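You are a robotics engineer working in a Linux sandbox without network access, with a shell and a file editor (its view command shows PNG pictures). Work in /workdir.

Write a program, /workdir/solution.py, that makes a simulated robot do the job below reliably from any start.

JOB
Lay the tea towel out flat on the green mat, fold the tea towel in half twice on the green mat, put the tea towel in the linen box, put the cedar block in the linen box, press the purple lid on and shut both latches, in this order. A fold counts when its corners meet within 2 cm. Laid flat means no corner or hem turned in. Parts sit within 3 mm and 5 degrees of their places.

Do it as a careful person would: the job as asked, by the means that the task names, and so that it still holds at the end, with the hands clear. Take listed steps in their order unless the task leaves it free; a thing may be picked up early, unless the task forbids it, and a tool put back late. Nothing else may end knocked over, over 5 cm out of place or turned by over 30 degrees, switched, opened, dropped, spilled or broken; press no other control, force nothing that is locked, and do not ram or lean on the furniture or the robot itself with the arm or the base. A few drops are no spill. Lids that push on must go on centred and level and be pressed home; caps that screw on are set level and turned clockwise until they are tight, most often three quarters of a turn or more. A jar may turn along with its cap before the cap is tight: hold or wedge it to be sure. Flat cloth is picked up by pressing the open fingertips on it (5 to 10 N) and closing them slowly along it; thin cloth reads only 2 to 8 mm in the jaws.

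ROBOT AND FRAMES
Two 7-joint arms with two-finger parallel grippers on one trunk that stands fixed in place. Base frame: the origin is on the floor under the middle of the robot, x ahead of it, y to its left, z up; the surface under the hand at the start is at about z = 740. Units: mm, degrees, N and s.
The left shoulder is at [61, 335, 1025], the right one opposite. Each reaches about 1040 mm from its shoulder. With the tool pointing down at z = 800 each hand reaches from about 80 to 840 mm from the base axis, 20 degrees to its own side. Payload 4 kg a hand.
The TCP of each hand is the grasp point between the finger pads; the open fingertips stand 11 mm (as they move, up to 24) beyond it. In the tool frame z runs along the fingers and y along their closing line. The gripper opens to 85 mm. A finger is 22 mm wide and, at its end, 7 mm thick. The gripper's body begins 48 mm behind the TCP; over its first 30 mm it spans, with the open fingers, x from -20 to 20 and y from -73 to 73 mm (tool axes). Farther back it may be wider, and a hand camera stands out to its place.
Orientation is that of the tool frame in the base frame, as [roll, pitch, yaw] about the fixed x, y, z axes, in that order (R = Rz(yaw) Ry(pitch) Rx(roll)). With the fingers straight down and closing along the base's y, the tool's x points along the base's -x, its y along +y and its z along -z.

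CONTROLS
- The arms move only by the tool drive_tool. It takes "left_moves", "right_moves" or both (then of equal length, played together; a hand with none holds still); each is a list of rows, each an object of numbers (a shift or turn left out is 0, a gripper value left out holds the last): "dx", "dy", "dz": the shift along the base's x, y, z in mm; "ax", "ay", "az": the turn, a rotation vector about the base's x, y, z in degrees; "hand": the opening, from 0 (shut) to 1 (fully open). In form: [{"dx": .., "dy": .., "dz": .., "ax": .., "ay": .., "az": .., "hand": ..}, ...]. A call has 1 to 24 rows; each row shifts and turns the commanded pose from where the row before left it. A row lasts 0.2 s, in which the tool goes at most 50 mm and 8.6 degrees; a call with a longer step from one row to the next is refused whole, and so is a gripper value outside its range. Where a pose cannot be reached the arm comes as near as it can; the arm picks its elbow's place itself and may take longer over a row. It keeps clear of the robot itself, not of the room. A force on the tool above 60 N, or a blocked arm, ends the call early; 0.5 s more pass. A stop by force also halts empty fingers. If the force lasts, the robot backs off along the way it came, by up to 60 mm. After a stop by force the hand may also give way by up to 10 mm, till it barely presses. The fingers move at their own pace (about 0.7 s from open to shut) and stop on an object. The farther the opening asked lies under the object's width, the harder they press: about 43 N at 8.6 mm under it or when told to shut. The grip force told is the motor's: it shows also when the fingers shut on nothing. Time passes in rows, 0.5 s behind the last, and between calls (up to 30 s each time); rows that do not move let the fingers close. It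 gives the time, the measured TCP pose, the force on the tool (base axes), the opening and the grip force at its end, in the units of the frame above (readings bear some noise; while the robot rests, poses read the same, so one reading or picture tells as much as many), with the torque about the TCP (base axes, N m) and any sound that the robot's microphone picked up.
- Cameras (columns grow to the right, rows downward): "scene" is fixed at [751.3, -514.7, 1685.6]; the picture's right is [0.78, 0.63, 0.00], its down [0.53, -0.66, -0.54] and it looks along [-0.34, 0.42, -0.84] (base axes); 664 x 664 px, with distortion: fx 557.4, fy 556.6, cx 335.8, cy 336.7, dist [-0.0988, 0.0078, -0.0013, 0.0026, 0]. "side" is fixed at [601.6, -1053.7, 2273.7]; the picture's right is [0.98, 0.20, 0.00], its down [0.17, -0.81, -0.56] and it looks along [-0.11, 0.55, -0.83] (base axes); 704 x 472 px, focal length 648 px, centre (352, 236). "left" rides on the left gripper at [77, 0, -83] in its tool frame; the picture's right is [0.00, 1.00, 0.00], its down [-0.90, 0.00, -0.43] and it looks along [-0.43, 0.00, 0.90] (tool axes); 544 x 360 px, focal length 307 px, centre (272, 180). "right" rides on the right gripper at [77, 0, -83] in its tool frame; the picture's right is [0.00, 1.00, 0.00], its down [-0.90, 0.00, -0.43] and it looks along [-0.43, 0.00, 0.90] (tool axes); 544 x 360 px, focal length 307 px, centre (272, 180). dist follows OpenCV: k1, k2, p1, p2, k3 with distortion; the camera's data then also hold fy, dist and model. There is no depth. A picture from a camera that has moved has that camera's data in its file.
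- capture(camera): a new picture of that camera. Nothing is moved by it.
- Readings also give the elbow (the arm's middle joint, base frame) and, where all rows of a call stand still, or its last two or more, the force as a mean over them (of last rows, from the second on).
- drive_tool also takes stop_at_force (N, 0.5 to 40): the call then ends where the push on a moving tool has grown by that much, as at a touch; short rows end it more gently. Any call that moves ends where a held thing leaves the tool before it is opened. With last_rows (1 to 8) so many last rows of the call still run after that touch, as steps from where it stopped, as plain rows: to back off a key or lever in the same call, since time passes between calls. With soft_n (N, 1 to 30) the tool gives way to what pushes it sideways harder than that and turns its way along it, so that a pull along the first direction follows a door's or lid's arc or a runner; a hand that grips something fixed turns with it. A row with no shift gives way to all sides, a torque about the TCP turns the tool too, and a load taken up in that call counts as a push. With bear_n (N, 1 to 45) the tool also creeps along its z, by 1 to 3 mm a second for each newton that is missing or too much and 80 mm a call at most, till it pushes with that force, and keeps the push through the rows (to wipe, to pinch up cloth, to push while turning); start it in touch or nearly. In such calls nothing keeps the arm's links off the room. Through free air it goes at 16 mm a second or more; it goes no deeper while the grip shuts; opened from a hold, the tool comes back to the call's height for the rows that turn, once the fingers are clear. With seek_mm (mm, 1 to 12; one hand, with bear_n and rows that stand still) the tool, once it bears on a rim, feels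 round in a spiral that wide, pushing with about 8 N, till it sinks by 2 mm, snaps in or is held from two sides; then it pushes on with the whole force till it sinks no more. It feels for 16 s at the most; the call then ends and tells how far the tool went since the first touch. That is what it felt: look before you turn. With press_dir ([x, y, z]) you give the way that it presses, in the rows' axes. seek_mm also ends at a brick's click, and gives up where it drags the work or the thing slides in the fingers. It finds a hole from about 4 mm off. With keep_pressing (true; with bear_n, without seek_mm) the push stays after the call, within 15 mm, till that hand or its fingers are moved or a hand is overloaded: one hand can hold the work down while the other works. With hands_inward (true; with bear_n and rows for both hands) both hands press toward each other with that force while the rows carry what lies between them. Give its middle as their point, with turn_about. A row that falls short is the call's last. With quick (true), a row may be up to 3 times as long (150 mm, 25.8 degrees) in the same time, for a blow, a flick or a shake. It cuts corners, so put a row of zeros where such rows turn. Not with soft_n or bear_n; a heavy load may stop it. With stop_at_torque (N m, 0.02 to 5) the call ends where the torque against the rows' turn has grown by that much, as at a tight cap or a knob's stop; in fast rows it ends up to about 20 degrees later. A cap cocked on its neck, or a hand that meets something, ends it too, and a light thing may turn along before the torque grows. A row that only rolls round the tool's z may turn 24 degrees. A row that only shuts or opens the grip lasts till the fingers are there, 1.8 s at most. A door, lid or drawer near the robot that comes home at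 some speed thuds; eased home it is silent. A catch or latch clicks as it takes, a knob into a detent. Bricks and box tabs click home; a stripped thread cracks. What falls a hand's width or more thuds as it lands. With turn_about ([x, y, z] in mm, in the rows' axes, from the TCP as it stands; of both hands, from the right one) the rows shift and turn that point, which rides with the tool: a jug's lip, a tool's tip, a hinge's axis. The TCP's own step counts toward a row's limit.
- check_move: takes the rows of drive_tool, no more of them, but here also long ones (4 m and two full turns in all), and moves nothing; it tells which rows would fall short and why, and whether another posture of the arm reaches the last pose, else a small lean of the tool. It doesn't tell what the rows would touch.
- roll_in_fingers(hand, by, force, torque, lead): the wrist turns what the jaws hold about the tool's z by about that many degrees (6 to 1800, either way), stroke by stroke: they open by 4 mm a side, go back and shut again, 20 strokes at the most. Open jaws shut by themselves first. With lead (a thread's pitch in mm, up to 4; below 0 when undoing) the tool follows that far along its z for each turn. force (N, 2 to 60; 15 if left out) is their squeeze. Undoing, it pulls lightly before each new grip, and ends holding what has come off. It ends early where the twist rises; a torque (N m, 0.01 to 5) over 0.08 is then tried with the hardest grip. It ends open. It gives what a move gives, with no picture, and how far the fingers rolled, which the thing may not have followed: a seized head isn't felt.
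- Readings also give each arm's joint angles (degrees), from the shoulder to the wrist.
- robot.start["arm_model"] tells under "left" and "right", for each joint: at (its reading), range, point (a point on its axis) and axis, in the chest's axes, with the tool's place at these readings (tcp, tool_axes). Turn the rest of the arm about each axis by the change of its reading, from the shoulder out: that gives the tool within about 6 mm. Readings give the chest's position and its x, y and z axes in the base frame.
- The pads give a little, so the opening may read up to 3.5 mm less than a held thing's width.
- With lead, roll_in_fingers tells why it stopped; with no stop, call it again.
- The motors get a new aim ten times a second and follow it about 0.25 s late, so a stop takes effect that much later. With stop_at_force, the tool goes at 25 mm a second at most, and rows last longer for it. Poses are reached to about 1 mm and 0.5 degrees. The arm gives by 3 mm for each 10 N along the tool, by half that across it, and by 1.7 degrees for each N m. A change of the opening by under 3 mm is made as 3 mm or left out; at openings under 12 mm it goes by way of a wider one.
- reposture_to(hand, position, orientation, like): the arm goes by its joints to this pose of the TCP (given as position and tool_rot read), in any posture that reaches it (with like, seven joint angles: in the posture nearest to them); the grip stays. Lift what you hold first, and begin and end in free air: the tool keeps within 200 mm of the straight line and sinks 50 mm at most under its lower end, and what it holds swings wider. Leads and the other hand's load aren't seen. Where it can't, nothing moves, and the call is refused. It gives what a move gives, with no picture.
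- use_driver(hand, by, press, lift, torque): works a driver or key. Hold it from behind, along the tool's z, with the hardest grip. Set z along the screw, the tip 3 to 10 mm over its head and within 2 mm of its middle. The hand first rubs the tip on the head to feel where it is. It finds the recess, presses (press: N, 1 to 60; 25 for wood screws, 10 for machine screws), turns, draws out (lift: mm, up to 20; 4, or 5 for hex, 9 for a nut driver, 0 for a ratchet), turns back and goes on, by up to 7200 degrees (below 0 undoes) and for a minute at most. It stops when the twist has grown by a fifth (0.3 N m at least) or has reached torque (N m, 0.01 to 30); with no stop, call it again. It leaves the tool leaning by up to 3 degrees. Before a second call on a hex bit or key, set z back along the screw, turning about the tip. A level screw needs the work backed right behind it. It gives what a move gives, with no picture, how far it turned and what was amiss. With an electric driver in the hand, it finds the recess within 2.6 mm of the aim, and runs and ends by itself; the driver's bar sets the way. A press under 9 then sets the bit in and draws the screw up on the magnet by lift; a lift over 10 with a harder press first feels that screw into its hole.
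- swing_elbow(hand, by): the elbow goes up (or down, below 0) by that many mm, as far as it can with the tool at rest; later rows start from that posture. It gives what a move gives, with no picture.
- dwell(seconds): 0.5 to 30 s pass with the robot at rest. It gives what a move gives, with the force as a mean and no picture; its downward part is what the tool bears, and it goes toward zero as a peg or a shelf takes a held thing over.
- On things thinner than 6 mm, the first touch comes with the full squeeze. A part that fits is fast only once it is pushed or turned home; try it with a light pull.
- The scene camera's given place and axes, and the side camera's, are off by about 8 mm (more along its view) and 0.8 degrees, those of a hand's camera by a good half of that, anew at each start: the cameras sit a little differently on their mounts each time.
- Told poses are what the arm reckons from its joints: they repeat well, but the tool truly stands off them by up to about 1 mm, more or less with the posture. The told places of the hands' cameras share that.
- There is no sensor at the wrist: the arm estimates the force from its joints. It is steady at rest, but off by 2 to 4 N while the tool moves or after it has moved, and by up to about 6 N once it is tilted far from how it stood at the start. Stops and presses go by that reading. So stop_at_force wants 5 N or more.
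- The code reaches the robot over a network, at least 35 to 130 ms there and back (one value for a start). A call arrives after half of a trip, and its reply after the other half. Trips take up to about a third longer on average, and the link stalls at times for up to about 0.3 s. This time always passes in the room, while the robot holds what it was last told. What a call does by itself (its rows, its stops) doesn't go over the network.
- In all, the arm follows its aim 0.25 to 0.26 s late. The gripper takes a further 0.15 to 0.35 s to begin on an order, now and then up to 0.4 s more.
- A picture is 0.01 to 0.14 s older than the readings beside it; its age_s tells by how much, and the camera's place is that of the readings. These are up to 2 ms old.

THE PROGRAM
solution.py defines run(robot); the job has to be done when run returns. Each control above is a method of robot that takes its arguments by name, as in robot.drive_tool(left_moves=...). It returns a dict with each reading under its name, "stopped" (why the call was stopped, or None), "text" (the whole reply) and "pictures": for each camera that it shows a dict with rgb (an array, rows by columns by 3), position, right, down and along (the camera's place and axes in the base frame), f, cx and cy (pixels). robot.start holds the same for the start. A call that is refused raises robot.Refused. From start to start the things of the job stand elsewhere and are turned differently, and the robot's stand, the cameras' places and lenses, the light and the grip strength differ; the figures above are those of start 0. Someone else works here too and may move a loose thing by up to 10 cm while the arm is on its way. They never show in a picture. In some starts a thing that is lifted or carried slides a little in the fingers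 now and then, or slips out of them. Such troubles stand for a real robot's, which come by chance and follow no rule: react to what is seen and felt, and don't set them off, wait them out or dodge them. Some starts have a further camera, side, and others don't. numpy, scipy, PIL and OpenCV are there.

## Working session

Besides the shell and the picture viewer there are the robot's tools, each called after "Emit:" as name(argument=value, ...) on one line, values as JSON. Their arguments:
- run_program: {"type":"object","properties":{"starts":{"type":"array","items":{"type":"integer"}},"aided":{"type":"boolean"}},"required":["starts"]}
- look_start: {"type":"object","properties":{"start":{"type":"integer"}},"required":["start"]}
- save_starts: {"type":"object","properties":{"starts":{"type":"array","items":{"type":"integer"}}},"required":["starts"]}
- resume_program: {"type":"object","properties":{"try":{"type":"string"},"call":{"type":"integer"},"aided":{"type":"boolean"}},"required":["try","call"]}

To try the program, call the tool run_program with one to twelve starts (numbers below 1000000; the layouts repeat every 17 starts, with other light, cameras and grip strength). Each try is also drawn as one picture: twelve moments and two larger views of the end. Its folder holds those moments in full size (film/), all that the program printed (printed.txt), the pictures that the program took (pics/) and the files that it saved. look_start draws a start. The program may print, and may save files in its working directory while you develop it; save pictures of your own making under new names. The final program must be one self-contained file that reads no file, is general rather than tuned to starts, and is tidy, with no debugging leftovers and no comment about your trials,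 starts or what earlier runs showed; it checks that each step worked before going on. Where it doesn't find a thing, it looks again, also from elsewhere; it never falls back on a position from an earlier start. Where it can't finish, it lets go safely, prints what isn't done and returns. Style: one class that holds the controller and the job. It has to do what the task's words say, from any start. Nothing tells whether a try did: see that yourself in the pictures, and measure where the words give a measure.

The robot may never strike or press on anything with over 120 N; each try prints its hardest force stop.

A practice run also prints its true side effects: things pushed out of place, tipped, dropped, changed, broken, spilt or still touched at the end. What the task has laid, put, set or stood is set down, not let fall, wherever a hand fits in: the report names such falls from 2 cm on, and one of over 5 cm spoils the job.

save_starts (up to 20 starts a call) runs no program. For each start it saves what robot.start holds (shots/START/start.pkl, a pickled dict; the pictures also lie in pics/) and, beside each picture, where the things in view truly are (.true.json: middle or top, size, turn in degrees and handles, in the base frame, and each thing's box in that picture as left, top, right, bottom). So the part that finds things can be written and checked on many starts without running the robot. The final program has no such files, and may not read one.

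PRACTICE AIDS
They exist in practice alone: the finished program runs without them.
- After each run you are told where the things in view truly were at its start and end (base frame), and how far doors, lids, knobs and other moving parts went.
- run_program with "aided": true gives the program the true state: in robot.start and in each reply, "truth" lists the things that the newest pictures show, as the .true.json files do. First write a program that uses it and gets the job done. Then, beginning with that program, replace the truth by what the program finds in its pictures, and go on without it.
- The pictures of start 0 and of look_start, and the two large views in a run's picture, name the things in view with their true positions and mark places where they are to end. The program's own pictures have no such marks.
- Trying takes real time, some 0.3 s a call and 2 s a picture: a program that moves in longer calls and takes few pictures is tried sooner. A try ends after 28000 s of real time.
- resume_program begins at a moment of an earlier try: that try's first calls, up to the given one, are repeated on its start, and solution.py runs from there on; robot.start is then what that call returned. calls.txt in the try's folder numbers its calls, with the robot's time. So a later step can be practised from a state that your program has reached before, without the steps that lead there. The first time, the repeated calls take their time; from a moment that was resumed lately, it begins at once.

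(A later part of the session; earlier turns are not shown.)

```bash
cd /workdir && cat src/00_head.py src/50_cloth.py
```

```text
"""Spreads and folds a tea towel, packs it into the linen box with a cedar block and latches the lid.

A pose is an array [x, y, z, yaw, lean_x, lean_y]. With yaw 0 the fingers close along the base's y
and the hand camera looks ahead; the lean (degrees) tips the fingers from straight down toward x and y.
Pictures are judged by their tone: warmth (log R/B), greenness and log brightness, all against the table.
"""
import itertools
import math

import cv2
import numpy as np
from scipy import ndimage
from scipy.optimize import least_squares
from scipy.spatial.transform import Rotation

SIDE = {'left': 1, 'right': -1}
TABLE_Z = 740.0
MAT_Z = TABLE_Z + 3
MAT_SIZE = (320.0, 450.0)
CAMERA_AT = np.array([77.0, 0.0, -83.0])
CAMERA_DIP = 25.5
UPPER_ARM, FOREARM, WRIST_TO_TCP = 420.8, 314.4, 309.5
TOWEL_SIZE, PINCH_WIDTH = np.array([392.0, 275.0]), 44.0
SWEEPS = {1: (48.0, 1.0), 2: (48.0, 2.0), 4: (57.0, 4.0)}   # by layers: the opening, and the inner finger's height
LEAST_SPAN, SPLAY = 100.0, 31.0   # the hands come this near each other when their wrists lean this far apart
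BLOCK_SIZE, BOX_SIZE = (50.0, 30.0, 18.0), (282.0, 212.0)
LID_SIZE, LID_ROUNDING, HANDLE_SIZE, HANDLE_HEIGHT = (290.0, 220.0), 42.0, (124.0, 26.0), 13.5
RIM_Z, LID_HOME_Z, LATCH_Z = TABLE_Z + 70, TABLE_Z + 71, TABLE_Z + 45
LATCH_REACH, LATCH_SHUT = 181.0, 156.0


class Unfinished(Exception):
    """A step of the job could not be done."""


def unit(v):
    v = np.asarray(v, float)
    return v / (np.linalg.norm(v) + 1e-12)


def norm(v):
    return float(np.linalg.norm(v))


def heading(v):
    return math.degrees(math.atan2(v[1], v[0]))


def toward(degrees):
    return np.array([math.cos(math.radians(degrees)), math.sin(math.radians(degrees))])


def wrap(degrees, period=360.0):
    return (degrees + period / 2) % period - period / 2


def turn2(degrees):
    return np.column_stack([toward(degrees), toward(degrees + 90)])


def tool_axes(yaw, lean):
    tip = Rotation.from_rotvec([lean[1], -lean[0], 0], degrees=True)
    return (tip * Rotation.from_euler('z', yaw, degrees=True)).as_matrix() @ np.diag([-1.0, 1.0, -1.0])


def other(hand):
    return 'right' if hand == 'left' else 'left'


def finger_length(width):
    """How far the fingertips stand beyond the TCP at an opening."""
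    return float(np.interp(width, (0, 20, 36, 44, 60, 85), (24.1, 23.9, 22.8, 21.8, 19, 11)))


def shifted(pose, dx=0.0, dy=0.0, dz=0.0):
    return pose + [dx, dy, dz, 0, 0, 0]


class Job:
    """The controller of both arms, the eyes, and the steps of the job."""

    def __init__(self, robot):
        self.robot = robot
        self.now = robot.start
        self.shoulder = {hand: np.add(robot.start['arm_model'][hand]['point'][1], robot.start['chest position'])
                         for hand in SIDE}
        self.white = {}
        self.mount_error = {}
        self.mat = None
        self.mat_size = np.array(MAT_SIZE)
        self.places = {}
        self.first_pictures = []
        self.last_picture = None
        self.unfurlings = 0

    def say(self, *words):
        print(*words)

    # ---------------------------------------------------------------- handling cloth

    def plan_pinch(self, hand, xy, closing, swing=0.0, slants=(0, 15, -15, 30, -30)):
        """The pose at which the open fingertips stand round xy and close along the heading `closing`, with room in
        the wrist to turn on by `swing`, or None. It leans only across that line, so that both fingers touch."""
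        if self.beside_box_wall(xy):
            return None
        z = (MAT_Z if self.over_mat(xy) else TABLE_Z) + 2
        plans = []
        for slant, quarter in itertools.product(slants, (90, -90)):
            yaw = closing + slant + quarter
            wound = max(abs(self.winding(hand, xy, yaw) + turn) for turn in (0, swing))
            lean = self.least_lean(hand, np.r_[xy, z + 30], toward(yaw), 24)
            if lean is not None and wound < 160:
                tip = np.r_[xy + unit(lean) * min(6, norm(lean)), z + 0.19 * norm(lean)]
                plans.append((abs(slant) + norm(lean) + 0.05 * wound, self.at_tip(hand, tip, yaw, lean, PINCH_WIDTH)))
        return min(plans, key=lambda plan: plan[0])[1] if plans else None

    def beside_box_wall(self, xy):
        """Whether a hand that comes down there would push the box."""
        box = self.places['box']
        return abs(np.max(np.abs((xy - box[:2]) @ turn2(box[2])) - np.array(BOX_SIZE) / 2)) < 48

    def plan_corner(self, hand, corner, goal):
        """The pose that pinches a corner, closing along its long edge, and the yaw with which the hand
        then has that edge run along the heading `goal`; None if the hand can't do that."""
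        swing = wrap(goal - heading(corner['long']))
        pose = self.plan_pinch(hand, corner['place'] + corner['long'] * 27 + corner['short'] * 12, heading(corner['long']), swing)
        return None if pose is None else (pose, pose[3] + swing)

    def plan_tip(self, hand, tip, goal):
        """The same for a bunched tip, taken between the fingers; `goal` is the heading for the way into the cloth."""
        swing = wrap(goal - heading(tip['inward']))
        pose = self.plan_pinch(hand, tip['place'] + tip['inward'] * 24, heading(tip['inward']) + 90, swing)
        return None if pose is None else (pose, pose[3] + swing)

    def hover(self, poses):
        """Takes the hands, opened for a pinch, over their poses."""
        self.send({hand: self.above(hand, pose, 105) for hand, pose in poses.items()}, opening=PINCH_WIDTH)

    def corners_below(self, hand, place, half):
        return self.see_corners(self.shoot(hand), place, (half, half), MAT_Z + 2 * self.over_mat(place))

    @staticmethod
    def same_corner(corner, found, within):
        """The one of the corners found that lies like the given one, or None."""
        return next((new for new in found if norm(new['place'] - corner['place']) < within
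                     and min(new['long'] @ corner['long'], new['short'] @ corner['short']) > 0.7), None)

    def corner_again(self, hand, corner, within):
        """The same corner as the hovering hand sees it now, or else as it was seen before."""
        return self.same_corner(corner, self.corners_below(hand, corner['place'], within + 60), within) or corner

    def press(self, hands, force, rows=7):
        self.drive({hand: [{}] * rows for hand in hands}, bear_n=force, press_dir=[0, 0, -1])

    def shut(self, hands):
        """Waits till the shutting fingers squeeze."""
        for _ in range(5):
            if min(self.now[hand + '_gripper_force'] for hand in hands) < 15:
                self.drive({hand: [{'hand': 0}] for hand in hands})

    def pinch(self, poses):
        """Presses the open fingertips on the cloth, shuts them slowly along it and lifts them a little;
        tells whether all hands hold it."""
        self.move({hand: shifted(pose, dz=6) for hand, pose in poses.items()}, opening=PINCH_WIDTH, step=25)
        self.press(poses, 7)
        widths = [*np.arange(PINCH_WIDTH, 12, -6), 0]
        rows = [{'dx': 0.3 * (-1) ** k, 'dz': finger_length(b) - finger_length(a), 'hand': float(b / 85)}
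                for k, (a, b) in enumerate(zip(widths, widths[1:]))]
        self.drive({hand: rows + [{}] * 3 for hand in poses})
        self.shut(poses)
        self.trace('pinched', poses)
        self.lift(poses, 15, step=8)
        self.trace('lifted', poses)
        return all(map(self.holds_cloth, poses))

    def pinch_firmly(self, poses, inward):
        """Pinches; a hand that comes up empty tries again, farther along its way into the cloth."""
        for depth in (0, 7, 14):
            if self.pinch({hand: shifted(pose, *inward[hand] * depth) for hand, pose in poses.items()}):
                return True
            poses = {hand: pose for hand, pose in poses.items() if not self.holds_cloth(hand)}
            self.lift(poses, 10)
            self.grip(poses, PINCH_WIDTH)
        return False

    def plan_sweep(self, hand, edge, inward, layers, stance):
        """Poses, each with its opening, in which the inner finger rests on so many layers of cloth while the outer
        one slides over the mat and gathers their edge. The hand has about the yaw of `stance`, and that part of
        its lean which lies along the edge. It rises later than the shutting fingers lengthen, since they may lag."""
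        width, rise = SWEEPS[layers]
        yaw = stance[0] + wrap(heading(inward) + 90 - stance[0], 180)
        along = toward(yaw)
        across = self.least_lean(hand, np.r_[edge + inward * 15, MAT_Z + 24], along, 24, along * (along @ stance[1:]))
        if across is None:
            raise Unfinished("the towel's edge is out of reach")
        way = []
        for opening in (*np.arange(width, 12, -6), 0):
            half, tilt = max(opening, 6) / 2, min(rise / (max(opening, 14) + 7), 0.095)
            tip = np.r_[edge + inward * (width - 4 - half), MAT_Z + 3 + (half + 7) * tilt + 0.19 * norm(across)]
            way.append((self.at_tip(hand, tip, yaw, across + inward * math.degrees(tilt), min(width, opening + 12)), opening))
        return way

    def sweep(self, ways):
        """Moves hands and fingers through such ways."""
        self.drive({hand: [dict(self.row(a, b), hand=float(opening / 85)) for (a, _), (b, opening) in zip(way, way[1:])] + [{}] * 3
                    for hand, way in ways.items()})
        for hand, way in ways.items():
            if abs(self.opening(hand) - way[-1][1]) > 13:
                self.grip([hand], way[-1][1])

    def gather_edge(self, edges, inward, layers):
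        """Sweeps up the edge over which the hands hover, and lifts it. Where cloth is seen to stay on the mat, they
        set the edge back and, if it is a single one, sweep again. Tells whether all layers came."""
        for depth in (0, 4, -3) if layers == 1 else (0,):
            ways = {hand: self.plan_sweep(hand, edge + inward[hand] * depth, inward[hand], layers, self.pose(hand)[3:])
                    for hand, edge in edges.items()}

            def through(steps):
                return {hand: [shifted(way[-1][0], *inward[hand] * on, z) for on, z in steps] for hand, way in ways.items()}

            self.move({hand: shifted(way[0][0], dz=15) for hand, way in ways.items()}, opening=SWEEPS[layers][0], step=25)
            self.move({hand: shifted(way[0][0], dz=-3) for hand, way in ways.items()}, step=6)
            self.press(ways, 11, 5)
            self.trace('pressed', ways)
            self.sweep(ways)
            if layers == 4:
                self.shut(ways)
            self.trace('swept', ways)
            self.travel(through([(10, 28), (32, 58)]), step=14)
            if all([self.holds_cloth(hand) and not (layers > 1 and self.layer_left(hand, edge, inward[hand], layers))
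                    for hand, edge in edges.items()]):
                return True
            self.say('LAYER LEFT', [self.opening(hand) for hand in SIDE])
            self.move(through([(10, 28), (0, 3)]), step=14)
            self.sweep({hand: way[::-1] for hand, way in ways.items()})
            self.peek('back')
        return False

    def layer_left(self, hand, edge, inward, layers):
        """Whether cloth still lies where the lifted edge was, or one of the four corners dangles from the hand."""
        xy = edge + self.grid((50, 0), (45, 70)) @ turn2(heading(inward)).T
        tone, seen = self.sample(self.shoot(hand), xy, MAT_Z + 5)
        inside = seen & self.over_mat(xy, 5)
        cloth = ndimage.binary_opening(inside & ~self.shows('mat', tone), np.ones((3, 3)))
        bare = cloth.argmax(0)[inside.all(0) & cloth.any(0)][::-1]
        dangle = np.max(np.maximum.accumulate(bare) - bare, initial=0)
        self.say('covered', hand, cloth[:36].sum(), dangle)
        if hand == 'right':
            return cloth[:36].sum() > 650
        return cloth[:36].sum() > 100 or layers == 4 and dangle > 6

    def unroll_hem(self, outward, length):
        """Lets go of a hem that lies rolled on top. The fingers open ahead only, and the rear one strokes the roll outward."""
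        self.grip(SIDE, 13)
        steps = [(5, 22), (5, 30)] + [((length - 10) / 4, 30)] * 4
        self.drive({hand: [{'dx': float(outward[0] * on), 'dy': float(outward[1] * on), 'dz': -0.5, 'hand': width / 85}
                           for on, width in steps] for hand in SIDE})
        self.peek('sprung')
        self.move({hand: self.above(hand, self.pose(hand), 110) for hand in SIDE}, step=25)

    def holds_cloth(self, hand):
        return 0.6 < self.opening(hand) < (24 if self.now[hand + '_gripper_force'] > 2 else 10)

    def span(self):
        return norm(self.pose('left')[:2] - self.pose('right')[:2])

    def draw_taut(self, longest):
        """Moves the hands apart till the cloth between them pulls, and returns their span."""
        way = unit(self.pose('left')[:2] - self.pose('right')[:2]) * max(1.0, longest - self.span()) / 2
        self.move({hand: shifted(self.pose(hand), *(side * way)) for hand, side in SIDE.items()}, step=4, stop_at_force=4)
        self.trace('taut')
        return self.span()

    def holding(self, hand, tip, yaw, lean=0.0):
        """The pose that has the shut fingertips at `tip`, with the wrist wound to that yaw, and as near to
        that lean as the arm's reach allows."""
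        lean = self.least_lean(hand, np.add(tip, [0, 0, finger_length(0)]), base=lean)
        if lean is None:
            raise Unfinished('a place is out of reach')
        return np.r_[tip - finger_length(0) * tool_axes(yaw, lean)[:, 2], yaw, lean]

    def stations(self, yaws, line, course, origin, splay=None):
        """The poses of hands that carry cloth along a course. A station is x, y, z from the origin (an x, y and
        heading); the left fingertips stand off it by half of `line`, the right ones by as much the other way.
        With `splay`, the wrists lean apart by so many degrees."""
        line = turn2(origin[2]) @ line
        return {hand: [self.holding(hand, np.r_[origin[:2] + turn2(origin[2]) @ [x, y] + SIDE[hand] * line / 2, MAT_Z + z],
                                    yaw, -SIDE[hand] * unit(line) * splay[hand] if splay else 0.0)
                       for x, y, z in course] for hand, yaw in yaws.items()}

    def follow(self, ways, step):
        """Carries cloth through poses; hands that fall short go on from where they are. Tells whether they came
        to the end with the cloth."""
        for _ in range(4):
            arrived = self.move(ways, step=step)
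            if arrived or not all(map(self.holds_cloth, ways)):
                break
            hand, way = next(iter(ways.items()))
            place = self.pose(hand)[:3]
            detours = [norm(place - a[:3]) + norm(place - b[:3]) - norm(a[:3] - b[:3]) for a, b in zip(way, way[1:])]
            ahead = int(np.argmin(detours)) + 1 if detours and min(detours) < 15 else 0
            ways = {hand: way[ahead:] for hand, way in ways.items()}
        return arrived and all(map(self.holds_cloth, ways))

    def carry(self, yaws, line, course, step=35):
        """Carries cloth along a course over the mat."""
        return self.follow(self.stations(yaws, line, course, self.mat), step)

    def release(self, hands, width=24):
        self.grip(hands, width)
        self.move({hand: self.above(hand, self.pose(hand), 90) for hand in hands}, step=25)

    def put_down(self):
        """Sets down on the mat whatever cloth the hands hold, and takes them away."""
        hands = [hand for hand in SIDE if self.holds_cloth(hand)]
        self.say('put down', hands)
        if len(hands) == 1 and self.pose(hands[0])[2] > MAT_Z + 70:
            hand, side = hands[0], SIDE[hands[0]]
            self.send({other(hand): self.rest_pose(other(hand))})
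            self.carry({hand: self.pose(hand)[3]}, (0, 0), [(0, -side * 60, self.pose(hand)[2] - MAT_Z - 24), (0, side * 150, 25)])
        elif hands:
            self.travel({hand: shifted(self.pose(hand), dz=min(0.0, MAT_Z + 50 - self.pose(hand)[2])) for hand in hands})
        self.release(hands or list(SIDE), PINCH_WIDTH)
```

```bash
cd /workdir && cat src/54_fold.py src/80_job.py dev/devjob.py dev/strip.py
```

```text
    # ---------------------------------------------------------------- folding the towel

    def look_close(self, hand):
        """The towel as a hovering hand sees it."""
        return self.see_towel(self.shoot(hand), self.mat[:2], (200, 250))

    def upright(self, hand, xy, z, yaw):
        """The pose that has the fingertips, opened for a pinch, round xy and z over the mat."""
        return self.at_tip(hand, np.r_[xy, MAT_Z + z], yaw, (0, 0), PINCH_WIDTH)

    def leave_crease(self, way):
        """Lets go of a crease that lies on the mat, so that it stays at the towel's edge."""
        self.grip(SIDE, 22)
        self.move({hand: [shifted(self.pose(hand), *way * 6, 10), shifted(self.pose(hand), *way * 15, 70)] for hand in SIDE}, step=15)

    def fold_ends(self, frame):
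        """The first fold: the hands lift the towel by the middles of its long edges, and drape it down again
        with its ends together. Tells whether they held it to the end."""
        edges = dict(left=frame['places'][[1, 2]].mean(0), right=frame['places'][[0, 3]].mean(0))
        angle = heading(edges['left'] - edges['right'])

        def grips():
            return {hand: self.upright(hand, edge - SIDE[hand] * 13 * toward(angle), 2, angle + 180) for hand, edge in edges.items()}

        for hand, pose in grips().items():
            self.hover({hand: pose})
        for hand, side in SIDE.items():
            towel = self.look_close(hand)
            if towel is None:
                return False
            edge = self.cloth_ends(towel, *self.middle_line(towel, edges[hand], angle))[int(side > 0)]
            self.say('edge middle', hand, edges[hand], edge)
            if norm(edge - edges[hand]) > 12:
                return False
            edges[hand] = edge
        angle = heading(edges['left'] - edges['right'])
        yaws = {hand: side * 180 + self.mat[2] for hand, side in SIDE.items()}
        crease = np.clip(-120 - self.mat[1], -140, -100)   # where both hands will reach the hems
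        if not (self.pinch(grips()) and self.carry(yaws, (self.span(), 0), [(0, 20, 60), (0, 50, 190), (0, crease + 295, 210)], step=30)):
            return False
        line = (self.draw_taut(275) - 4, 0)
        self.peek('drape1')
        if not self.carry(yaws, line, [(0, crease + y, z) for y, z in ((260, 185), (195, 158), (120, 112), (35, 45), (0, 8))], step=25):
            return False
        self.leave_crease(toward(self.mat[2] - 90))
        self.send({'right': self.rest_pose('right')})
        return True

    def take_side(self, towel, turn, layers, insets, stances):
        """Takes the folded towel by the side that faces `turn` degrees from straight ahead, each hand at its inset
        from an end of that side. Returns the place on it midway between the hands, with the heading that it faces;
        None if they don't hold it."""
        middle, angle, _ = self.rectangle(towel['outline'])
        angle = self.mat[2] + turn + wrap(angle - self.mat[2], 90)
        out, along = toward(angle), toward(angle + 90)
        reach, length = (np.max((towel['outline'] - middle) @ axis) - 2 for axis in (out, along))
        edges = {hand: middle + out * reach + side * along * (length - insets[hand]) for hand, side in SIDE.items()}
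        self.hover({hand: self.plan_sweep(hand, edge, -out, layers, stances[hand])[0][0] for hand, edge in edges.items()})
        for hand in SIDE:
            close = self.look_close(hand)
            if close is None:
                return None
            edge = self.cloth_ends(close, edges[hand], angle)[1]
            self.say('side', hand, edges[hand], edge)
            if norm(edge - edges[hand]) > 14:
                return None
            edges[hand] = edge
        edges['left'] += along * max(0.0, LEAST_SPAN - (edges['left'] - edges['right']) @ along)
        if not self.gather_edge(edges, dict.fromkeys(SIDE, -out), layers):
            return None
        return np.r_[np.mean(list(edges.values()), 0), angle]

    def fold_sides(self, towel):
        """The second fold: the hands turn the far side over on to the near one. Tells whether they held it to the end."""
        origin = self.take_side(towel, 0, 2, dict(left=12, right=35), dict.fromkeys(SIDE, (90, 0, 0)))
        if origin is None:
            return False
        origin[:2] -= toward(origin[2]) * (self.rectangle(towel['outline'])[2][0] / 2 - 2)
        course = [(35, 0, 76), (0, 0, 80), (-55, 2, 60), (-83, 3, 28), (-92, 3, 12)]
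        if not self.follow(self.stations({hand: self.pose(hand)[3] for hand in SIDE}, (0, self.span()), course, origin), 14):
            return False
        self.flatten_hem(-toward(origin[2]))
        return True

    def flatten_hem(self, outward):
        """Lets go of a hem of two layers that has been turned over. The rear finger stays put, then rolls the hem
        open as it rises. The front finger pats it down, and both arch it a little, which takes out its curl."""
        holds = {hand: (self.fingertips(hand), self.pose(hand)) for hand in SIDE}

        def through(*steps):
            return {hand: [self.at_tip(hand, np.r_[tip + outward * on, MAT_Z + z], pose[3], pose[4:], 48) for on, z in steps]
                    for hand, (tip, pose) in holds.items()}

        self.grip(SIDE, 16)
        self.drive({hand: [{'dx': float(outward[0] * on), 'dy': float(outward[1] * on), 'dz': -0.7, 'hand': width / 85}
                           for on, width in ((0, 26), (5, 38), (6, 48), (5, 48))] for hand in SIDE})
        self.move(through((30, 14), (46, 32), (46, 38)), step=8)
        self.peek('sprung')
        self.move(through((-29, 38), (-29, 20)), step=25)
        self.move(through((-7, 15), (11, 6)), step=7)
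        self.press(SIDE, 5, 2)
        self.peek('pat')
        self.drive({hand: [{'hand': 38 / 85}, {'hand': 30 / 85, 'dz': 1.0}, {'dz': 1.0}] for hand in SIDE})
        self.travel({hand: self.above(hand, self.pose(hand), 110) for hand in SIDE}, opening=48, step=30)
        self.peek('after', 'left')

    def fingertips(self, hand):
        """The x and y of the shut fingertips."""
        return self.backed(self.pose(hand), -finger_length(0))[:2]

    def lift_into_box(self, towel, overhang, box):
        """Takes the folded towel by its hems, with all corners in the left hand, and draws it over the rim and down
        on to the box's floor. Tells whether the hands held it to the end."""
        start = self.take_side(towel, 90, 4, dict(left=27 + max(0, overhang), right=12), dict(left=(180, 0, 0), right=(-180, -SPLAY, 0)))
        if start is None:
            return False
        line = (0, norm(self.fingertips('left') - self.fingertips('right')))

        def stations(origin, course, share):
            yaws = {hand: side * 180 - 90 + origin[2] for hand, side in SIDE.items()}
            splay = dict(left=0.45 * share * SPLAY, right=(1 - 0.45 * share) * SPLAY)
            return self.stations(yaws, line, [(x, 0, z) for x, z in course], origin, splay)

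        over = start - np.r_[toward(start[2]) * 105, 20]
        end = box + np.r_[turn2(box[2]) @ [-165, 0], 0]
        legs = [stations(start, [(-90, 130)], 0)] + [stations(over + (end - over) * share, [(0, 257)], share) for share in np.linspace(0, 1, 6)]
        self.raise_elbows(['right'], 15)
        if not self.follow({hand: [leg[hand][0] for leg in legs] for hand in SIDE}, 26):
            return False
        self.peek('over'); self.trace('over')
        if not self.follow(stations(end, [(0, 205), (55, 188), (105, 158), (145, 105), (172, 60), (195, 30), (224, 20)], 1), 16):
            return False
        self.trace('in')
        self.grip(SIDE, 52)
        self.move(stations(end, [(224, 120)], 1), step=20)
        return True

    def lies_folded(self, towel, size):
        """Whether the towel lies on the mat as a clean rectangle, its size that of the fold with the bulge of its edges."""
        if towel is None:
            return False
        seen, band = (self.rectangle(towel[part])[2] for part in ('outline', 'stripes'))
        self.say('CHECK', seen, 100 * towel['area'] / np.prod(seen), band)
        return (np.all(np.abs(seen - 7 - size) < (9, 6)) and towel['area'] > 0.935 * np.prod(seen) and band[1] < 52
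                and self.over_mat(towel['outline'], -3).all())

    def overhang(self, before, towel):
        """How far the corners that the second fold has turned over reach beyond those that stayed where they were."""
        outlines = (self.mat_coordinates(each['outline']) for each in (before, towel))
        first, second = (line[line[:, 1] > line[:, 1].max() - 35, 0].min() for line in outlines)
        self.say('OVER', first - second)
        return first - second

    def lies_in_box(self, box):
        """Whether the towel's stripes show as one straight band on the floor of the box."""
        xy = self.grid(box[:2], (200, 170))
        tone, seen = self.sample(self.look_at('right', box, 330, -90), xy, TABLE_Z + 12)
        stripes = xy[ndimage.binary_opening(self.shows('stripe', tone) & seen, np.ones((3, 3)))]
        inside = stripes[np.all(np.abs((stripes - box[:2]) @ turn2(box[2])) < (125, 95), axis=1)]
        self.say('CHECK stripes', len(stripes), len(inside), len(inside) and self.rectangle(inside)[2])
        return len(inside) > 2000 and np.all(np.abs(self.rectangle(inside)[2] - (148, 48)) < 28)

    def pack_towel(self):
        """Lays the towel flat, folds it twice and puts it in the box. After each step it goes on from what it sees:
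        a towel that no longer lies folded is laid flat anew."""
        before, towel, folds = None, None, 0
        for _ in range(20):
            if folds == 2 and self.lies_folded(towel, TOWEL_SIZE / 2) and self.overhang(before, towel) < 13:
                box = self.find_box()
                held = self.lift_into_box(towel, self.overhang(before, towel), box)
                self.say('STEP IN', held)
                if held and self.lies_in_box(self.find_box()):
                    self.res(3)
                    return
                folds = 0
            elif folds == 1 and self.lies_folded(towel, (TOWEL_SIZE[1], TOWEL_SIZE[0] / 2)):
                held = self.fold_sides(towel)
                self.say('STEP F2', held)
                folds = 2 * held
            else:
                held = self.fold_ends(self.spread_towel(towel))
                self.say('STEP F1', held)
                folds = int(held)
            if not held:
                self.put_down()
            before, towel = towel, self.look_at_mat()
            self.res(folds)
        raise Unfinished('the tea towel is not folded and in the box')


    # ---------------------------------------------------------------- the whole job

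    def get_ready(self):
        self.find_mat()
        self.calibrate()
        self.find_box()

    def stand_back(self):
        """Sets down whatever the hands hold, and takes them away."""
        for hand in SIDE:
            if self.opening(hand) > 0.6 and self.now[hand + '_gripper_force'] > 2:
                self.let_go(hand, self.opening(hand) + 25)
        self.go({})

    def work(self):
        """Does the steps in their order; one that fails is begun anew, twice at the most."""
        steps = [('find the mat and the box', self.get_ready),
                 ('lay the tea towel flat, fold it twice and put it in the box', self.pack_towel),
                 ('put the cedar block in the box', self.pack_block),
                 ('press the lid on', self.put_lid_on),
                 ('shut both latches', self.shut_latches)]
        failures = 0
        while steps and failures < 3:
            try:
                steps[0][1]()
                self.say('STEP done', steps[0][0][:14])
                steps, failures = steps[1:], 0
            except (Unfinished, self.robot.Refused) as trouble:
                print('Trouble:', trouble)
                self.say('STEP trouble', trouble)
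                failures += 1
                self.stand_back()
        self.stand_back()
        print('Not done: ' + '; '.join(words for words, _ in steps) if steps else 'The job is done.')

import time, pickle
class Dev(Job):
    def __init__(s, robot):
        s.logf = open('log.txt', 'w', buffering=1); s.t0 = time.time(); s.n = 0; s.truth = {}
        for t in robot.start.get('truth') or []: s.truth[t['name'] + ('_top' if 'top' in t else '')] = t
        if 'arm_model' not in robot.start:
            robot.start['arm_model'] = {h: {'point': [0, [61, 335 * k, 0]]} for h, k in SIDE.items()}
        super().__init__(robot)
    def restore(s, st):
        s.white = {k: np.array(v) for k, v in st['white'].items()}; s.mount_error = {k: np.array(v) for k, v in st['mount_error'].items()}
        s.mat = np.array(st['mat']); s.mat_size = np.array(st['mat_size'])
    def resume(s):
        st = STS[min(STS, key=lambda t: abs(t - s.now['time_s']))]; s.restore(st); s.say('resumed', st['name']); return st['name']
    def say(s, *a):
        f = lambda x: np.round(x, 1).tolist() if isinstance(x, (np.ndarray, float)) else x
        print(f"[{s.now['time_s']:.0f}s {time.time()-s.t0:.0f}r]", *map(f, a), file=s.logf)
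    def trace(s, tag, hands=('left', 'right')):
        L = s.now
        s.say(tag, *[f"{h[0].upper()} {np.round(s.pose(h)).astype(int).tolist()} z={L[h+'_position'][2]} F={L[h+'_ft_force']} w={L[h+'_gripper_width']} g={L[h+'_gripper_force']:.0f} j={[int(v) for v in L[h+'_joint angles']]}".replace(', ', ',') for h in hands], (L['stopped'] or '')[8:40])
    def drive(s, rows, **o):
        ok = super().drive(rows, **o)
        t = s.now['text'].split('time_s')[0].strip()
        if (t or not ok) and 'as much as was asked' not in (s.now['stopped'] or ''): s.say('NOTE', (t or s.now['stopped'])[:260].replace('\n', ' | '))
        for k in s.now:
            if 'sound' in k or 'heard' in k or 'micro' in k: s.say('SOUND', k, s.now[k])
        return ok
    def move(s, ways, *a, **o):
        ok = super().move(ways, *a, **o)
        if not ok and not s.now['stopped']:
            for h, w in ways.items():
                e = s.pose(h) - np.atleast_2d(w)[-1]
                if norm(e[:3]) > 10 or norm(e[3:]) > 5: s.say('SHORT', h, np.atleast_2d(w)[-1], 'err', e, [int(v) for v in s.now[h + '_joint angles']], s.pose(h))
            s.say('TEXT', [l[:200] for l in s.now['text'].split(chr(10)) if not l.startswith(('left_', 'right_', 'time_s', 'chest', 'truth'))][:3])
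        return ok
    def shoot(s, cam, tag=''):
        rep = s.robot.capture(camera=cam); p = rep['pictures'][cam]
        for t in rep.get('truth') or []: s.truth[t['name'] + ('_top' if 'top' in t else '')] = t
        s.n += 1
        tag = tag or sys._getframe(1).f_code.co_name
        t = [t for t in rep.get('truth') or [] if t['name'] == 'tea towel']
        s.say('cap', s.n, cam, tag, *([str(np.array(t[0]['own_corners'], int).tolist()).replace(' ', ''), t[0]['lies_open'], t[0]['top_z']] if t and tag != 'calibrate' else []))
        q = s.develop(cam, p)
        if cam in SIDE: s.last_picture = q
        pickle.dump(dict(p, truth=rep.get('truth'), tag=tag, cam=cam, last={k: v for k, v in s.now.items() if k not in ('pictures', 'text', 'truth')},
                         white=s.white, mount_error=s.mount_error, mat=s.mat, mat_size=s.mat_size, box=getattr(s, 'box', None)), open(f'c{s.n:03d}.pkl', 'wb'))
        return q
    def tl(s, cam='scene', tag='x'):
        s.shoot(cam, tag); T = s.truth
        if T: s.say(tag, 'lid', T['linen box lid']['centre'], T['linen box lid']['yaw'], T['linen box lid']['tilt'], 'box', T['linen box']['centre'], T['linen box']['yaw'], 'latches', T['linen box right latch']['now'], T['linen box left latch']['now'])
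    def res(s, k):
        if 'tea towel' not in s.truth: return
        c = np.array(s.truth['tea towel']['own_corners']); d = np.linalg.norm(c[:, None] - c, axis=2)
        s.say(f'RES{k}', np.r_[d[0, 1], d[3, 2]] if k == 1 else np.r_[d[0, 1], d[3, 2], d[0, 3], d[1, 2], d.max()])
    def tired(s):
        if s.now['time_s'] > s.limit: raise TimeoutError
    def peek(s, tag, cam='scene'): s.shoot(cam, tag)
import sys
import glob,re,ast,sys
s=''.join(open(f).read() for f in sorted(glob.glob('/workdir/src/*.py')))
s=s.replace("    def say(self, *words):\n        print(*words)\n\n","")
s=s.replace("            elif self.tired(): pass\n","")
s=s.replace("self.misfit = misses(","misses(")
s=re.sub(r"\n +before = self\.now[^\n]*","",s)
s=re.sub(r"\n +self\.(say|trace|tl|peek|res)\([^\n]*","",s)
s=s.rstrip('\n')+'\n\n\ndef run(robot):\n    Job(robot).work()\n'
t=ast.parse(s)
assert not re.search(r'self\.(say|trace|tl|peek|res|tired|misfit)\b',s)
names=[n.name for n in ast.walk(t) if isinstance(n,ast.FunctionDef)]+[x.id for n in t.body if isinstance(n,ast.Assign) for x in ast.walk(n.targets[0]) if isinstance(x,ast.Name)]
print('unused:',[n for n in names if len(re.findall(r'\b'+n+r'\b',s))<2 and n not in('run','__init__')])
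print('long:',[(k+1,len(l)) for k,l in enumerate(s.split('\n')) if len(l)>130], len(s.split('\n')))
open(sys.argv[1],'w').write(s)
```

```bash
cd /workdir && cat src/52_spread.py
```

```text
    # ---------------------------------------------------------------- laying the towel out

    def spread_towel(self, towel):
        """Works on the towel till it is seen to lie flat on the mat, and returns its frame. Two opposite corners
        are limp and tend to stand up. The folds come out best with these at the far left and near right: `limp`
        adds up what speaks for that, and each turn of the towel reverses it."""
        turns, limp, tried = 0, 0.0, []
        for _ in range(48):
            frame = towel and self.towel_frame(towel)
            standing = [k for k in frame['cut'] if k not in tried] if frame and frame['share'] > 0.96 else []
            if not tried:
                limp += sum(min(frame['corners'][k]['gap'] - 4, 8) * (1 if k % 2 else -1) for k in standing)
            square = frame and frame['share'] > 0.95 and not frame['cut'] and (limp > -1 or turns > 4)
            smooth = square and frame['share'] > 0.99 and frame['dent'] < 8 and frame['lack'] < (13 if 'pull' in tried else 9)
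            placed = smooth and self.over_mat(frame['places'], 1).all()
            self.say('limp', limp, turns, tried)
            if (placed and self.lies_down('right', frame['corners'][2], 7.5 if limp > 1 or turns > 3 else 3.5)
                    and self.lies_down('left', frame['corners'][1], 9)):
                self.say('STEP FLAT')
                return frame
            if towel is None or towel['area'] < 12000:
                self.fetch_towel()
                turns, limp, tried = 0, -2.0 * (self.unfurlings == 1), []
            elif self.tired(): pass
            elif standing:
                self.iron_corner(frame['corners'][standing[0]])
                tried.append(standing[0])
            elif square and not placed and frame['dent'] < 15 and frame['lack'] < 20 and tried.count('pull') < 2:
                self.pull_edge(frame)
                tried.append('pull')
            elif frame and (turns == 0 or turns < 6 and norm(frame['places'][0] - frame['places'][3]) > TOWEL_SIZE[0] - 22):
                self.turn_over(frame)
                turns, limp, tried = turns + 1, -limp, []
            elif self.is_stacked(towel) and 'shake' not in tried:
                self.shake_out(towel)
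                tried.append('shake')
            else:
                self.unfurl_from(towel['corners'] + towel['tips'])
                turns, limp, tried = 0, 0.0, []
            towel = self.look_at_mat()
        raise Unfinished('the tea towel is not laid flat')

    def look_at_mat(self):
        self.go({'left': self.view_pose('left', self.on_mat(-34, 0), 500, 180)}, opening=85)
        return self.see_towel(self.shoot('left'), self.mat[:2], (230, 290))

    def fetch_towel(self):
        """Finds the towel where it lies off the mat, and starts on it."""
        heap = self.find('tea towel', self.spot_towel, 400, 180)
        box = self.places.get('box')
        if box is not None and norm(heap - box[:2]) < 150:
            place = box[:2] + np.clip(heap - box[:2], (-50, -30), (50, 30))
            self.unfurl_from([dict(place=place + [0, 24], inward=toward(-90))])
            return
        corners = self.see_corners(self.last_picture, heap, (190, 210), TABLE_Z + 2)
        if not corners:
            corners = self.see_corners(self.look_at('left', heap + [0, 90], 280, 150), heap, (190, 210), TABLE_Z + 2)
        corners.sort(key=lambda corner: -corner['score'] - corner['place'][1] / 500)
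        self.say('heap', heap, [(np.round(c['place']).tolist(), round(float(c['score']), 2)) for c in corners])
        self.unfurl_from(corners + [dict(place=heap + toward(way) * 55, inward=-toward(way)) for way in (180, 135)])

    def is_stacked(self, towel):
        """Whether the towel lies in a small pile of layers."""
        return towel['area'] < 0.33 * np.prod(TOWEL_SIZE) and not towel['hidden'].any()

    def shake_out(self, towel):
        """Lifts a pile by its top layer, so that the towel falls open, and draws it out over the mat."""
        pose = self.plan_pinch('left', towel['middle'], self.mat[2])
        self.say('SHAKE', towel['middle'])
        if pose is None:
            return
        self.send({'right': self.rest_pose('right')})
        self.hover({'left': pose})
        if self.pinch({'left': pose}):
            self.move({'left': self.above('left', self.pose('left'), 140)}, step=25)
            self.carry({'left': pose[3]}, (0, 0), [(20, 100, 420), (20, 180, 420), (20, 170, 350), (20, -160, 30)])
        self.put_down()

    def plan_start(self, end):
        """The hand for a corner or a tip by which the towel is first lifted, and its plan; None if neither can take it."""
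        first = 'left' if self.mat_coordinates(end['place'])[1] > -90 else 'right'
        for hand in (first, other(first)):
            along = self.mat[2] - SIDE[hand] * 90
            plan = self.plan_corner(hand, end, along) if 'long' in end else self.plan_tip(hand, end, along + 35)
            if plan:
                return hand, *plan
        return None

    def unfurl_from(self, ends):
        """Takes the towel by the first of these corners and tips that a hand can reach, and unfurls it. A corner has
        to show again from close by; else those that do show from there come first."""
        for _ in range(10):
            if not ends:
                return
            end, *ends = ends
            plan = self.plan_start(end)
            if plan and 'long' in end:
                self.send({other(plan[0]): self.rest_pose(other(plan[0]))})
                self.hover({plan[0]: plan[1]})
                found = self.corners_below(plan[0], end['place'], 190)
                corner = self.same_corner(end, found, 130) or (end if 'close' in end else None)
                self.say('corner', end['place'], heading(end['long']), corner and corner['place'])
                if corner is None:
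                    ends = [dict(new, close=True) for new in found if new['score'] > 0.3] + ends
                end, plan = corner, corner and self.plan_start(corner)
            if plan:
                hand, pose, yaw = plan
                twist = np.sign(wrap(heading(end['short']) - heading(end['long']))) if 'long' in end else 1
                self.send({other(hand): self.rest_pose(other(hand))})
                self.hover({hand: pose})
                if not (self.pinch_firmly({hand: pose}, {hand: unit(pose[:2] - end['place'])}) and self.unfurl(hand, yaw, twist)):
                    self.put_down()
                return

    def unfurl(self, hand, yaw, twist):
        """With one corner in the hand, the other hand takes the opposite corner from the end of the towel's train.
        Laid down by that diagonal, the towel shows the corner at the end of the long edge, and is laid flat by that
        edge. `twist` is 1 where the corner's short edge runs to the left of its long one, else -1."""
        self.unfurlings += 1
        side, helper = SIDE[hand], other(hand)
        along, trail = self.mat[2] - side * 90, side * twist
        yaws = {hand: yaw - 35 * twist}
        self.move({hand: self.above(hand, self.pose(hand), 140)}, step=25)
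        train = [(60, -side * 60, 420), (20, -side * 150, 500), (20, -side * 115, 470), (20, side * 280, 190)]
        if not (self.holds_cloth(hand) and self.carry(yaws, (0, 0), train)):
            return False
        self.trace('train')

        towel = self.look_beside(helper, self.on_mat(30, -side * 20))
        if towel is None:
            return False
        cloth = towel['xy'][towel['cloth']]
        end = cloth[np.argmax(cloth @ toward(along))]
        near, far = (cloth[np.linalg.norm(cloth - end, axis=1) < reach].mean(0) for reach in (35, 70))
        inward = unit(far - end)
        plan = self.plan_tip(helper, dict(place=near - inward * 22, inward=inward), along + 180)
        if plan is None or norm(near - self.pose(hand)[:2]) < 200:
            return False
        self.hover({helper: plan[0]})
        if not self.pinch_firmly({helper: plan[0]}, {helper: inward}):
            return False
        yaws[helper] = plan[1]
        if not self.carry(yaws, (0, min(self.span(), 380)), [(20, 70 * side, 230), (trail * -150, 20, 290)]):
            return False
        line = (0, self.draw_taut(440) - 6)
        self.peek('diagonal')
        if not self.carry(yaws, line, [(trail * x, 20, z) for x, z in ((-170, 270), (-145, 225), (-40, 145), (70, 65), (135, 25))]):
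            return False
        self.release([helper], PINCH_WIDTH)

        expected = self.on_mat(trail * -10, 20 - side * (280 - line[1] / 2))
        towel = self.look_beside(helper, expected)
        ends = [] if towel is None else [corner for corner in towel['corners'] if corner['long'] @ toward(along) < -0.4] + towel['tips']
        ends = [end for end in ends if 280 < norm(end['place'] - self.pose(hand)[:2]) < 400 and norm(end['place'] - expected[:2]) < 130]
        self.say('ends', expected, [(np.round(e['place']).tolist(), 'long' in e) for e in ends])
        plan = self.plan_end(helper, ends[0], along + 180, trail) if ends else None
        if plan is None:
            return False
        self.hover({helper: plan[0]})
        if 'long' in ends[0]:
            plan = self.plan_corner(helper, self.corner_again(helper, ends[0], 40), along + 180) or plan
        if not self.pinch_firmly({helper: plan[0]}, {helper: unit(plan[0][:2] - ends[0]['place'])}):
            return False
        self.move({hand: self.above(hand, self.pose(hand), 70) for hand in SIDE}, step=25)
        return self.lay_out({hand: yaw, helper: plan[1]}, 290, 350, 263)

    def look_beside(self, hand, place):
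        """Looks at the mat round a place while the other hand goes on holding the towel."""
        self.send({hand: self.view_pose(hand, np.r_[place[:2], MAT_Z], 320, SIDE[hand] * 180)}, opening={hand: 85})
        return self.see_towel(self.shoot(hand), place[:2], (170, 230))

    def plan_end(self, hand, end, goal, trail):
        """Plans the pinch of a corner or a tip at the end of a long edge, which is to run along the heading `goal`."""
        if 'long' in end:
            return self.plan_corner(hand, end, goal)
        return self.plan_tip(hand, end, goal + 45 * trail * SIDE[hand])

    def lay_out(self, yaws, slack, taut, drop):
        """Hangs the towel by its long edge, `drop` long, over the mat's near side, draws that edge taut and drags
        the towel down toward the far side. Tells whether the hands held it to the end."""
        if not self.carry(yaws, (0, min(self.span() - 8, slack)), [(x, 0, drop + 55) for x in (-90, -150)]):
            return False
        line = (0, self.draw_taut(taut) - 3)
        if not (self.carry(yaws, line, [(-195, 0, drop + 37), (-172, 0, drop + 3), (drop - 171, 0, 44)])
                and self.carry(yaws, line, [(drop - 149, 0, 24), (drop - 140, 0, 8)], step=12)):
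            return False
        self.unroll_hem(toward(self.mat[2]), 282 - drop if drop < 250 else 20)
        return True

    def turn_over(self, frame):
        """Takes a towel that lies about open by its near edge and lays it out the other side up."""
        ends = dict(left=frame['corners'][0], right=frame['corners'][3])
        self.say('TURN', -1, [(np.round(e['place']).tolist(), round(float(e['score']), 2)) for e in ends.values()])
        yaws = {hand: side * 90 + self.mat[2] for hand, side in SIDE.items()}
        self.hover({hand: self.plan_sweep(hand, end['place'] + end['long'] * 12, end['short'], 1, (yaws[hand], 0, 0))[0][0]
                    for hand, end in ends.items()})
        ends = {hand: self.corner_again(hand, end, 15) for hand, end in ends.items()}
        edges = {hand: end['place'] + end['long'] * 12 for hand, end in ends.items()}
        self.say('KIND', 3)
        if not (self.gather_edge(edges, {hand: end['short'] for hand, end in ends.items()}, 1) and self.lay_out(yaws, 355, 380, 235)):
            self.put_down()

    def towel_frame(self, towel):
        """For a towel that lies about open on the mat: its corners (near left, far left, far right, near right),
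        with a score of 0 for those that don't lie bare, and how far the outline is drawn in between them."""
        outline = towel['outline'][~towel['hidden']]
        _, angle, size = self.rectangle(outline)
        axes = turn2(wrap(angle - 90, 180)).T
        if towel['area'] < 0.7 * np.prod(TOWEL_SIZE) or np.abs(size - TOWEL_SIZE).max() > 70:
            return None
        corners = []
        for signs in np.array([[-1, 1], [1, 1], [1, -1], [-1, -1]]):
            short, long = -signs[:, None] * axes
            tip, place = self.square_corner(outline, long, short)
            corner = dict(place=place, long=long, short=short, score=0)
            corners.append(next((bare for bare in towel['corners'] if norm(bare['place'] - tip) < 9 and bare['long'] @ long > 0.7), corner))
        places = np.array([corner['place'] for corner in corners])
        dent = max(cv2.pointPolygonTest(places.astype(np.float32), tuple(map(float, point)), True) for point in outline[::4])
        lack = np.max(np.tile(TOWEL_SIZE[::-1], 2) - np.linalg.norm(places - np.roll(places, -1, 0), axis=1))
        share = towel['area'] / np.prod(TOWEL_SIZE)
        corners = [dict(corner, gap=np.linalg.norm(outline - corner['place'], axis=1).min()) for corner in corners]
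        cut = [k for k, corner in enumerate(corners) if corner['gap'] > 4.6]
        self.say('frame', np.round(places).tolist(), 'dent', dent, 'lack', lack, 'bare', np.array([c['score'] for c in corners]) * 10, 'share', share * 100, 'gaps', np.array([c['gap'] for c in corners]))
        return dict(corners=corners, places=places, towel=towel, share=share, dent=dent, lack=lack, cut=cut)

    @staticmethod
    def square_corner(outline, long, short):
        """The tip of an outline from which its edges run these two ways, and the place where those edges meet."""
        tip = outline[np.argmin(outline @ (long + short))]
        near = outline[np.linalg.norm(outline - tip, axis=1) < 26]
        return tip, (near @ short).min() * short + (near @ long).min() * long

    def lies_down(self, hand, corner, limit):
        """Whether a far corner does not stand up. Seen aslant from outside, a standing corner is missing from the
        outline by more than the limit."""
        self.send({hand: self.aim(hand, np.r_[corner['place'] - corner['short'] * 25, MAT_Z + 90], heading(corner['short']))}, opening=85)
        close = self.see_towel(self.shoot(hand), corner['place'] + 30 * (corner['long'] + corner['short']), (65, 65))
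        if close is None:
            return False
        place = self.square_corner(close['outline'], corner['long'], corner['short'])[1]
        self.say('STAND short', hand, np.linalg.norm(close['outline'] - place, axis=1).min(), place - corner['place'], limit)
        return np.linalg.norm(close['outline'] - place, axis=1).min() < limit

    def iron_corner(self, corner):
        """Strokes a corner that stands up or lies turned over on top outward with the shut fingertips, and presses it down."""
        out = -unit(corner['long'] + corner['short'])
        hand = 'left' if self.mat_coordinates(corner['place'])[1] > 0 else 'right'
        yaw = SIDE[hand] * 180 + wrap(heading(out) + 90, 180)
        reach = 2 * min(corner['gap'], 30) + 20
        way = [self.holding(hand, np.r_[corner['place'] - out * inset, MAT_Z + z], yaw) for inset, z in ((reach, 50), (reach, 5), (7, 5))]
        self.say('IRON', hand, corner['place'], corner['gap'])
        self.go({hand: way[0]}, opening={hand: 0})
        self.move({hand: way[1]}, step=20)
        self.move({hand: way[2]}, step=8)
        self.press([hand], 6, 3)
        self.lift([hand], 60, step=30)

    def pull_edge(self, frame):
        """Draws wrinkles out: the shut fingertips press on the long edge that lags more behind its place,
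        each where its half of that edge lags most, and slide it there."""
        places, out = self.mat_coordinates(frame['places']), TOWEL_SIZE[1] / 2 + 10
        ends = dict(left=places[:2, 1].min(), right=places[2:, 1].max())
        plans = []
        for way in (1, -1):
            spots = {}
            for hand, side in SIDE.items():
                edge = [(self.mat_coordinates(self.cloth_ends(frame['towel'], self.on_mat(0, ends[hand] - side * inset)[:2], self.mat[2])[int(way > 0)]), bonus)
                        for inset, bonus in ((15, 0), (45, 2), (80, 4), (110, 1))]
                spots[hand] = min(edge, key=lambda spot: way * spot[0][0] - spot[1])[0]
            plans.append((sum(out - way * x for x, _ in spots.values()), way, spots))
        _, way, spots = max(plans, key=lambda plan: plan[0])
        middle = places[:, 1].mean()
        spare = np.clip(TOWEL_SIZE[0] - np.ptp(places[[1, 2] if way > 0 else [0, 3], 1]), 0, 30)
        poses = {hand: self.holding(hand, self.on_mat(x - way * 9, y, 2), SIDE[hand] * 270) for hand, (x, y) in spots.items()}
        shifts = {hand: turn2(self.mat[2]) @ [way * max(1, out - way * x), np.clip(middle, -10, 10) - middle + SIDE[hand] * spare / 2]
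                  for hand, (x, y) in spots.items()}
        self.say('PULL', way, *spots.values(), *shifts.values())
        self.slide(poses, shifts)

    def slide(self, poses, shifts):
        """Presses the shut fingertips on the cloth, and moves them on by the shifts."""
        self.send({hand: self.above(hand, pose, 60) for hand, pose in poses.items()}, opening=0)
        self.move({hand: [shifted(pose, dz=10), pose] for hand, pose in poses.items()}, step=25)
        self.press(poses, 7, 5)
        self.trace('pressed')
        count = math.ceil(max(map(norm, shifts.values())) / 8)
        self.drive({hand: [{'dx': float(dx) / count, 'dy': float(dy) / count}] * count + [{}] for hand, (dx, dy) in shifts.items()},
                   bear_n=7, press_dir=[0, 0, -1])
        self.trace('pulled')
        self.lift(poses, 60, step=30)
```

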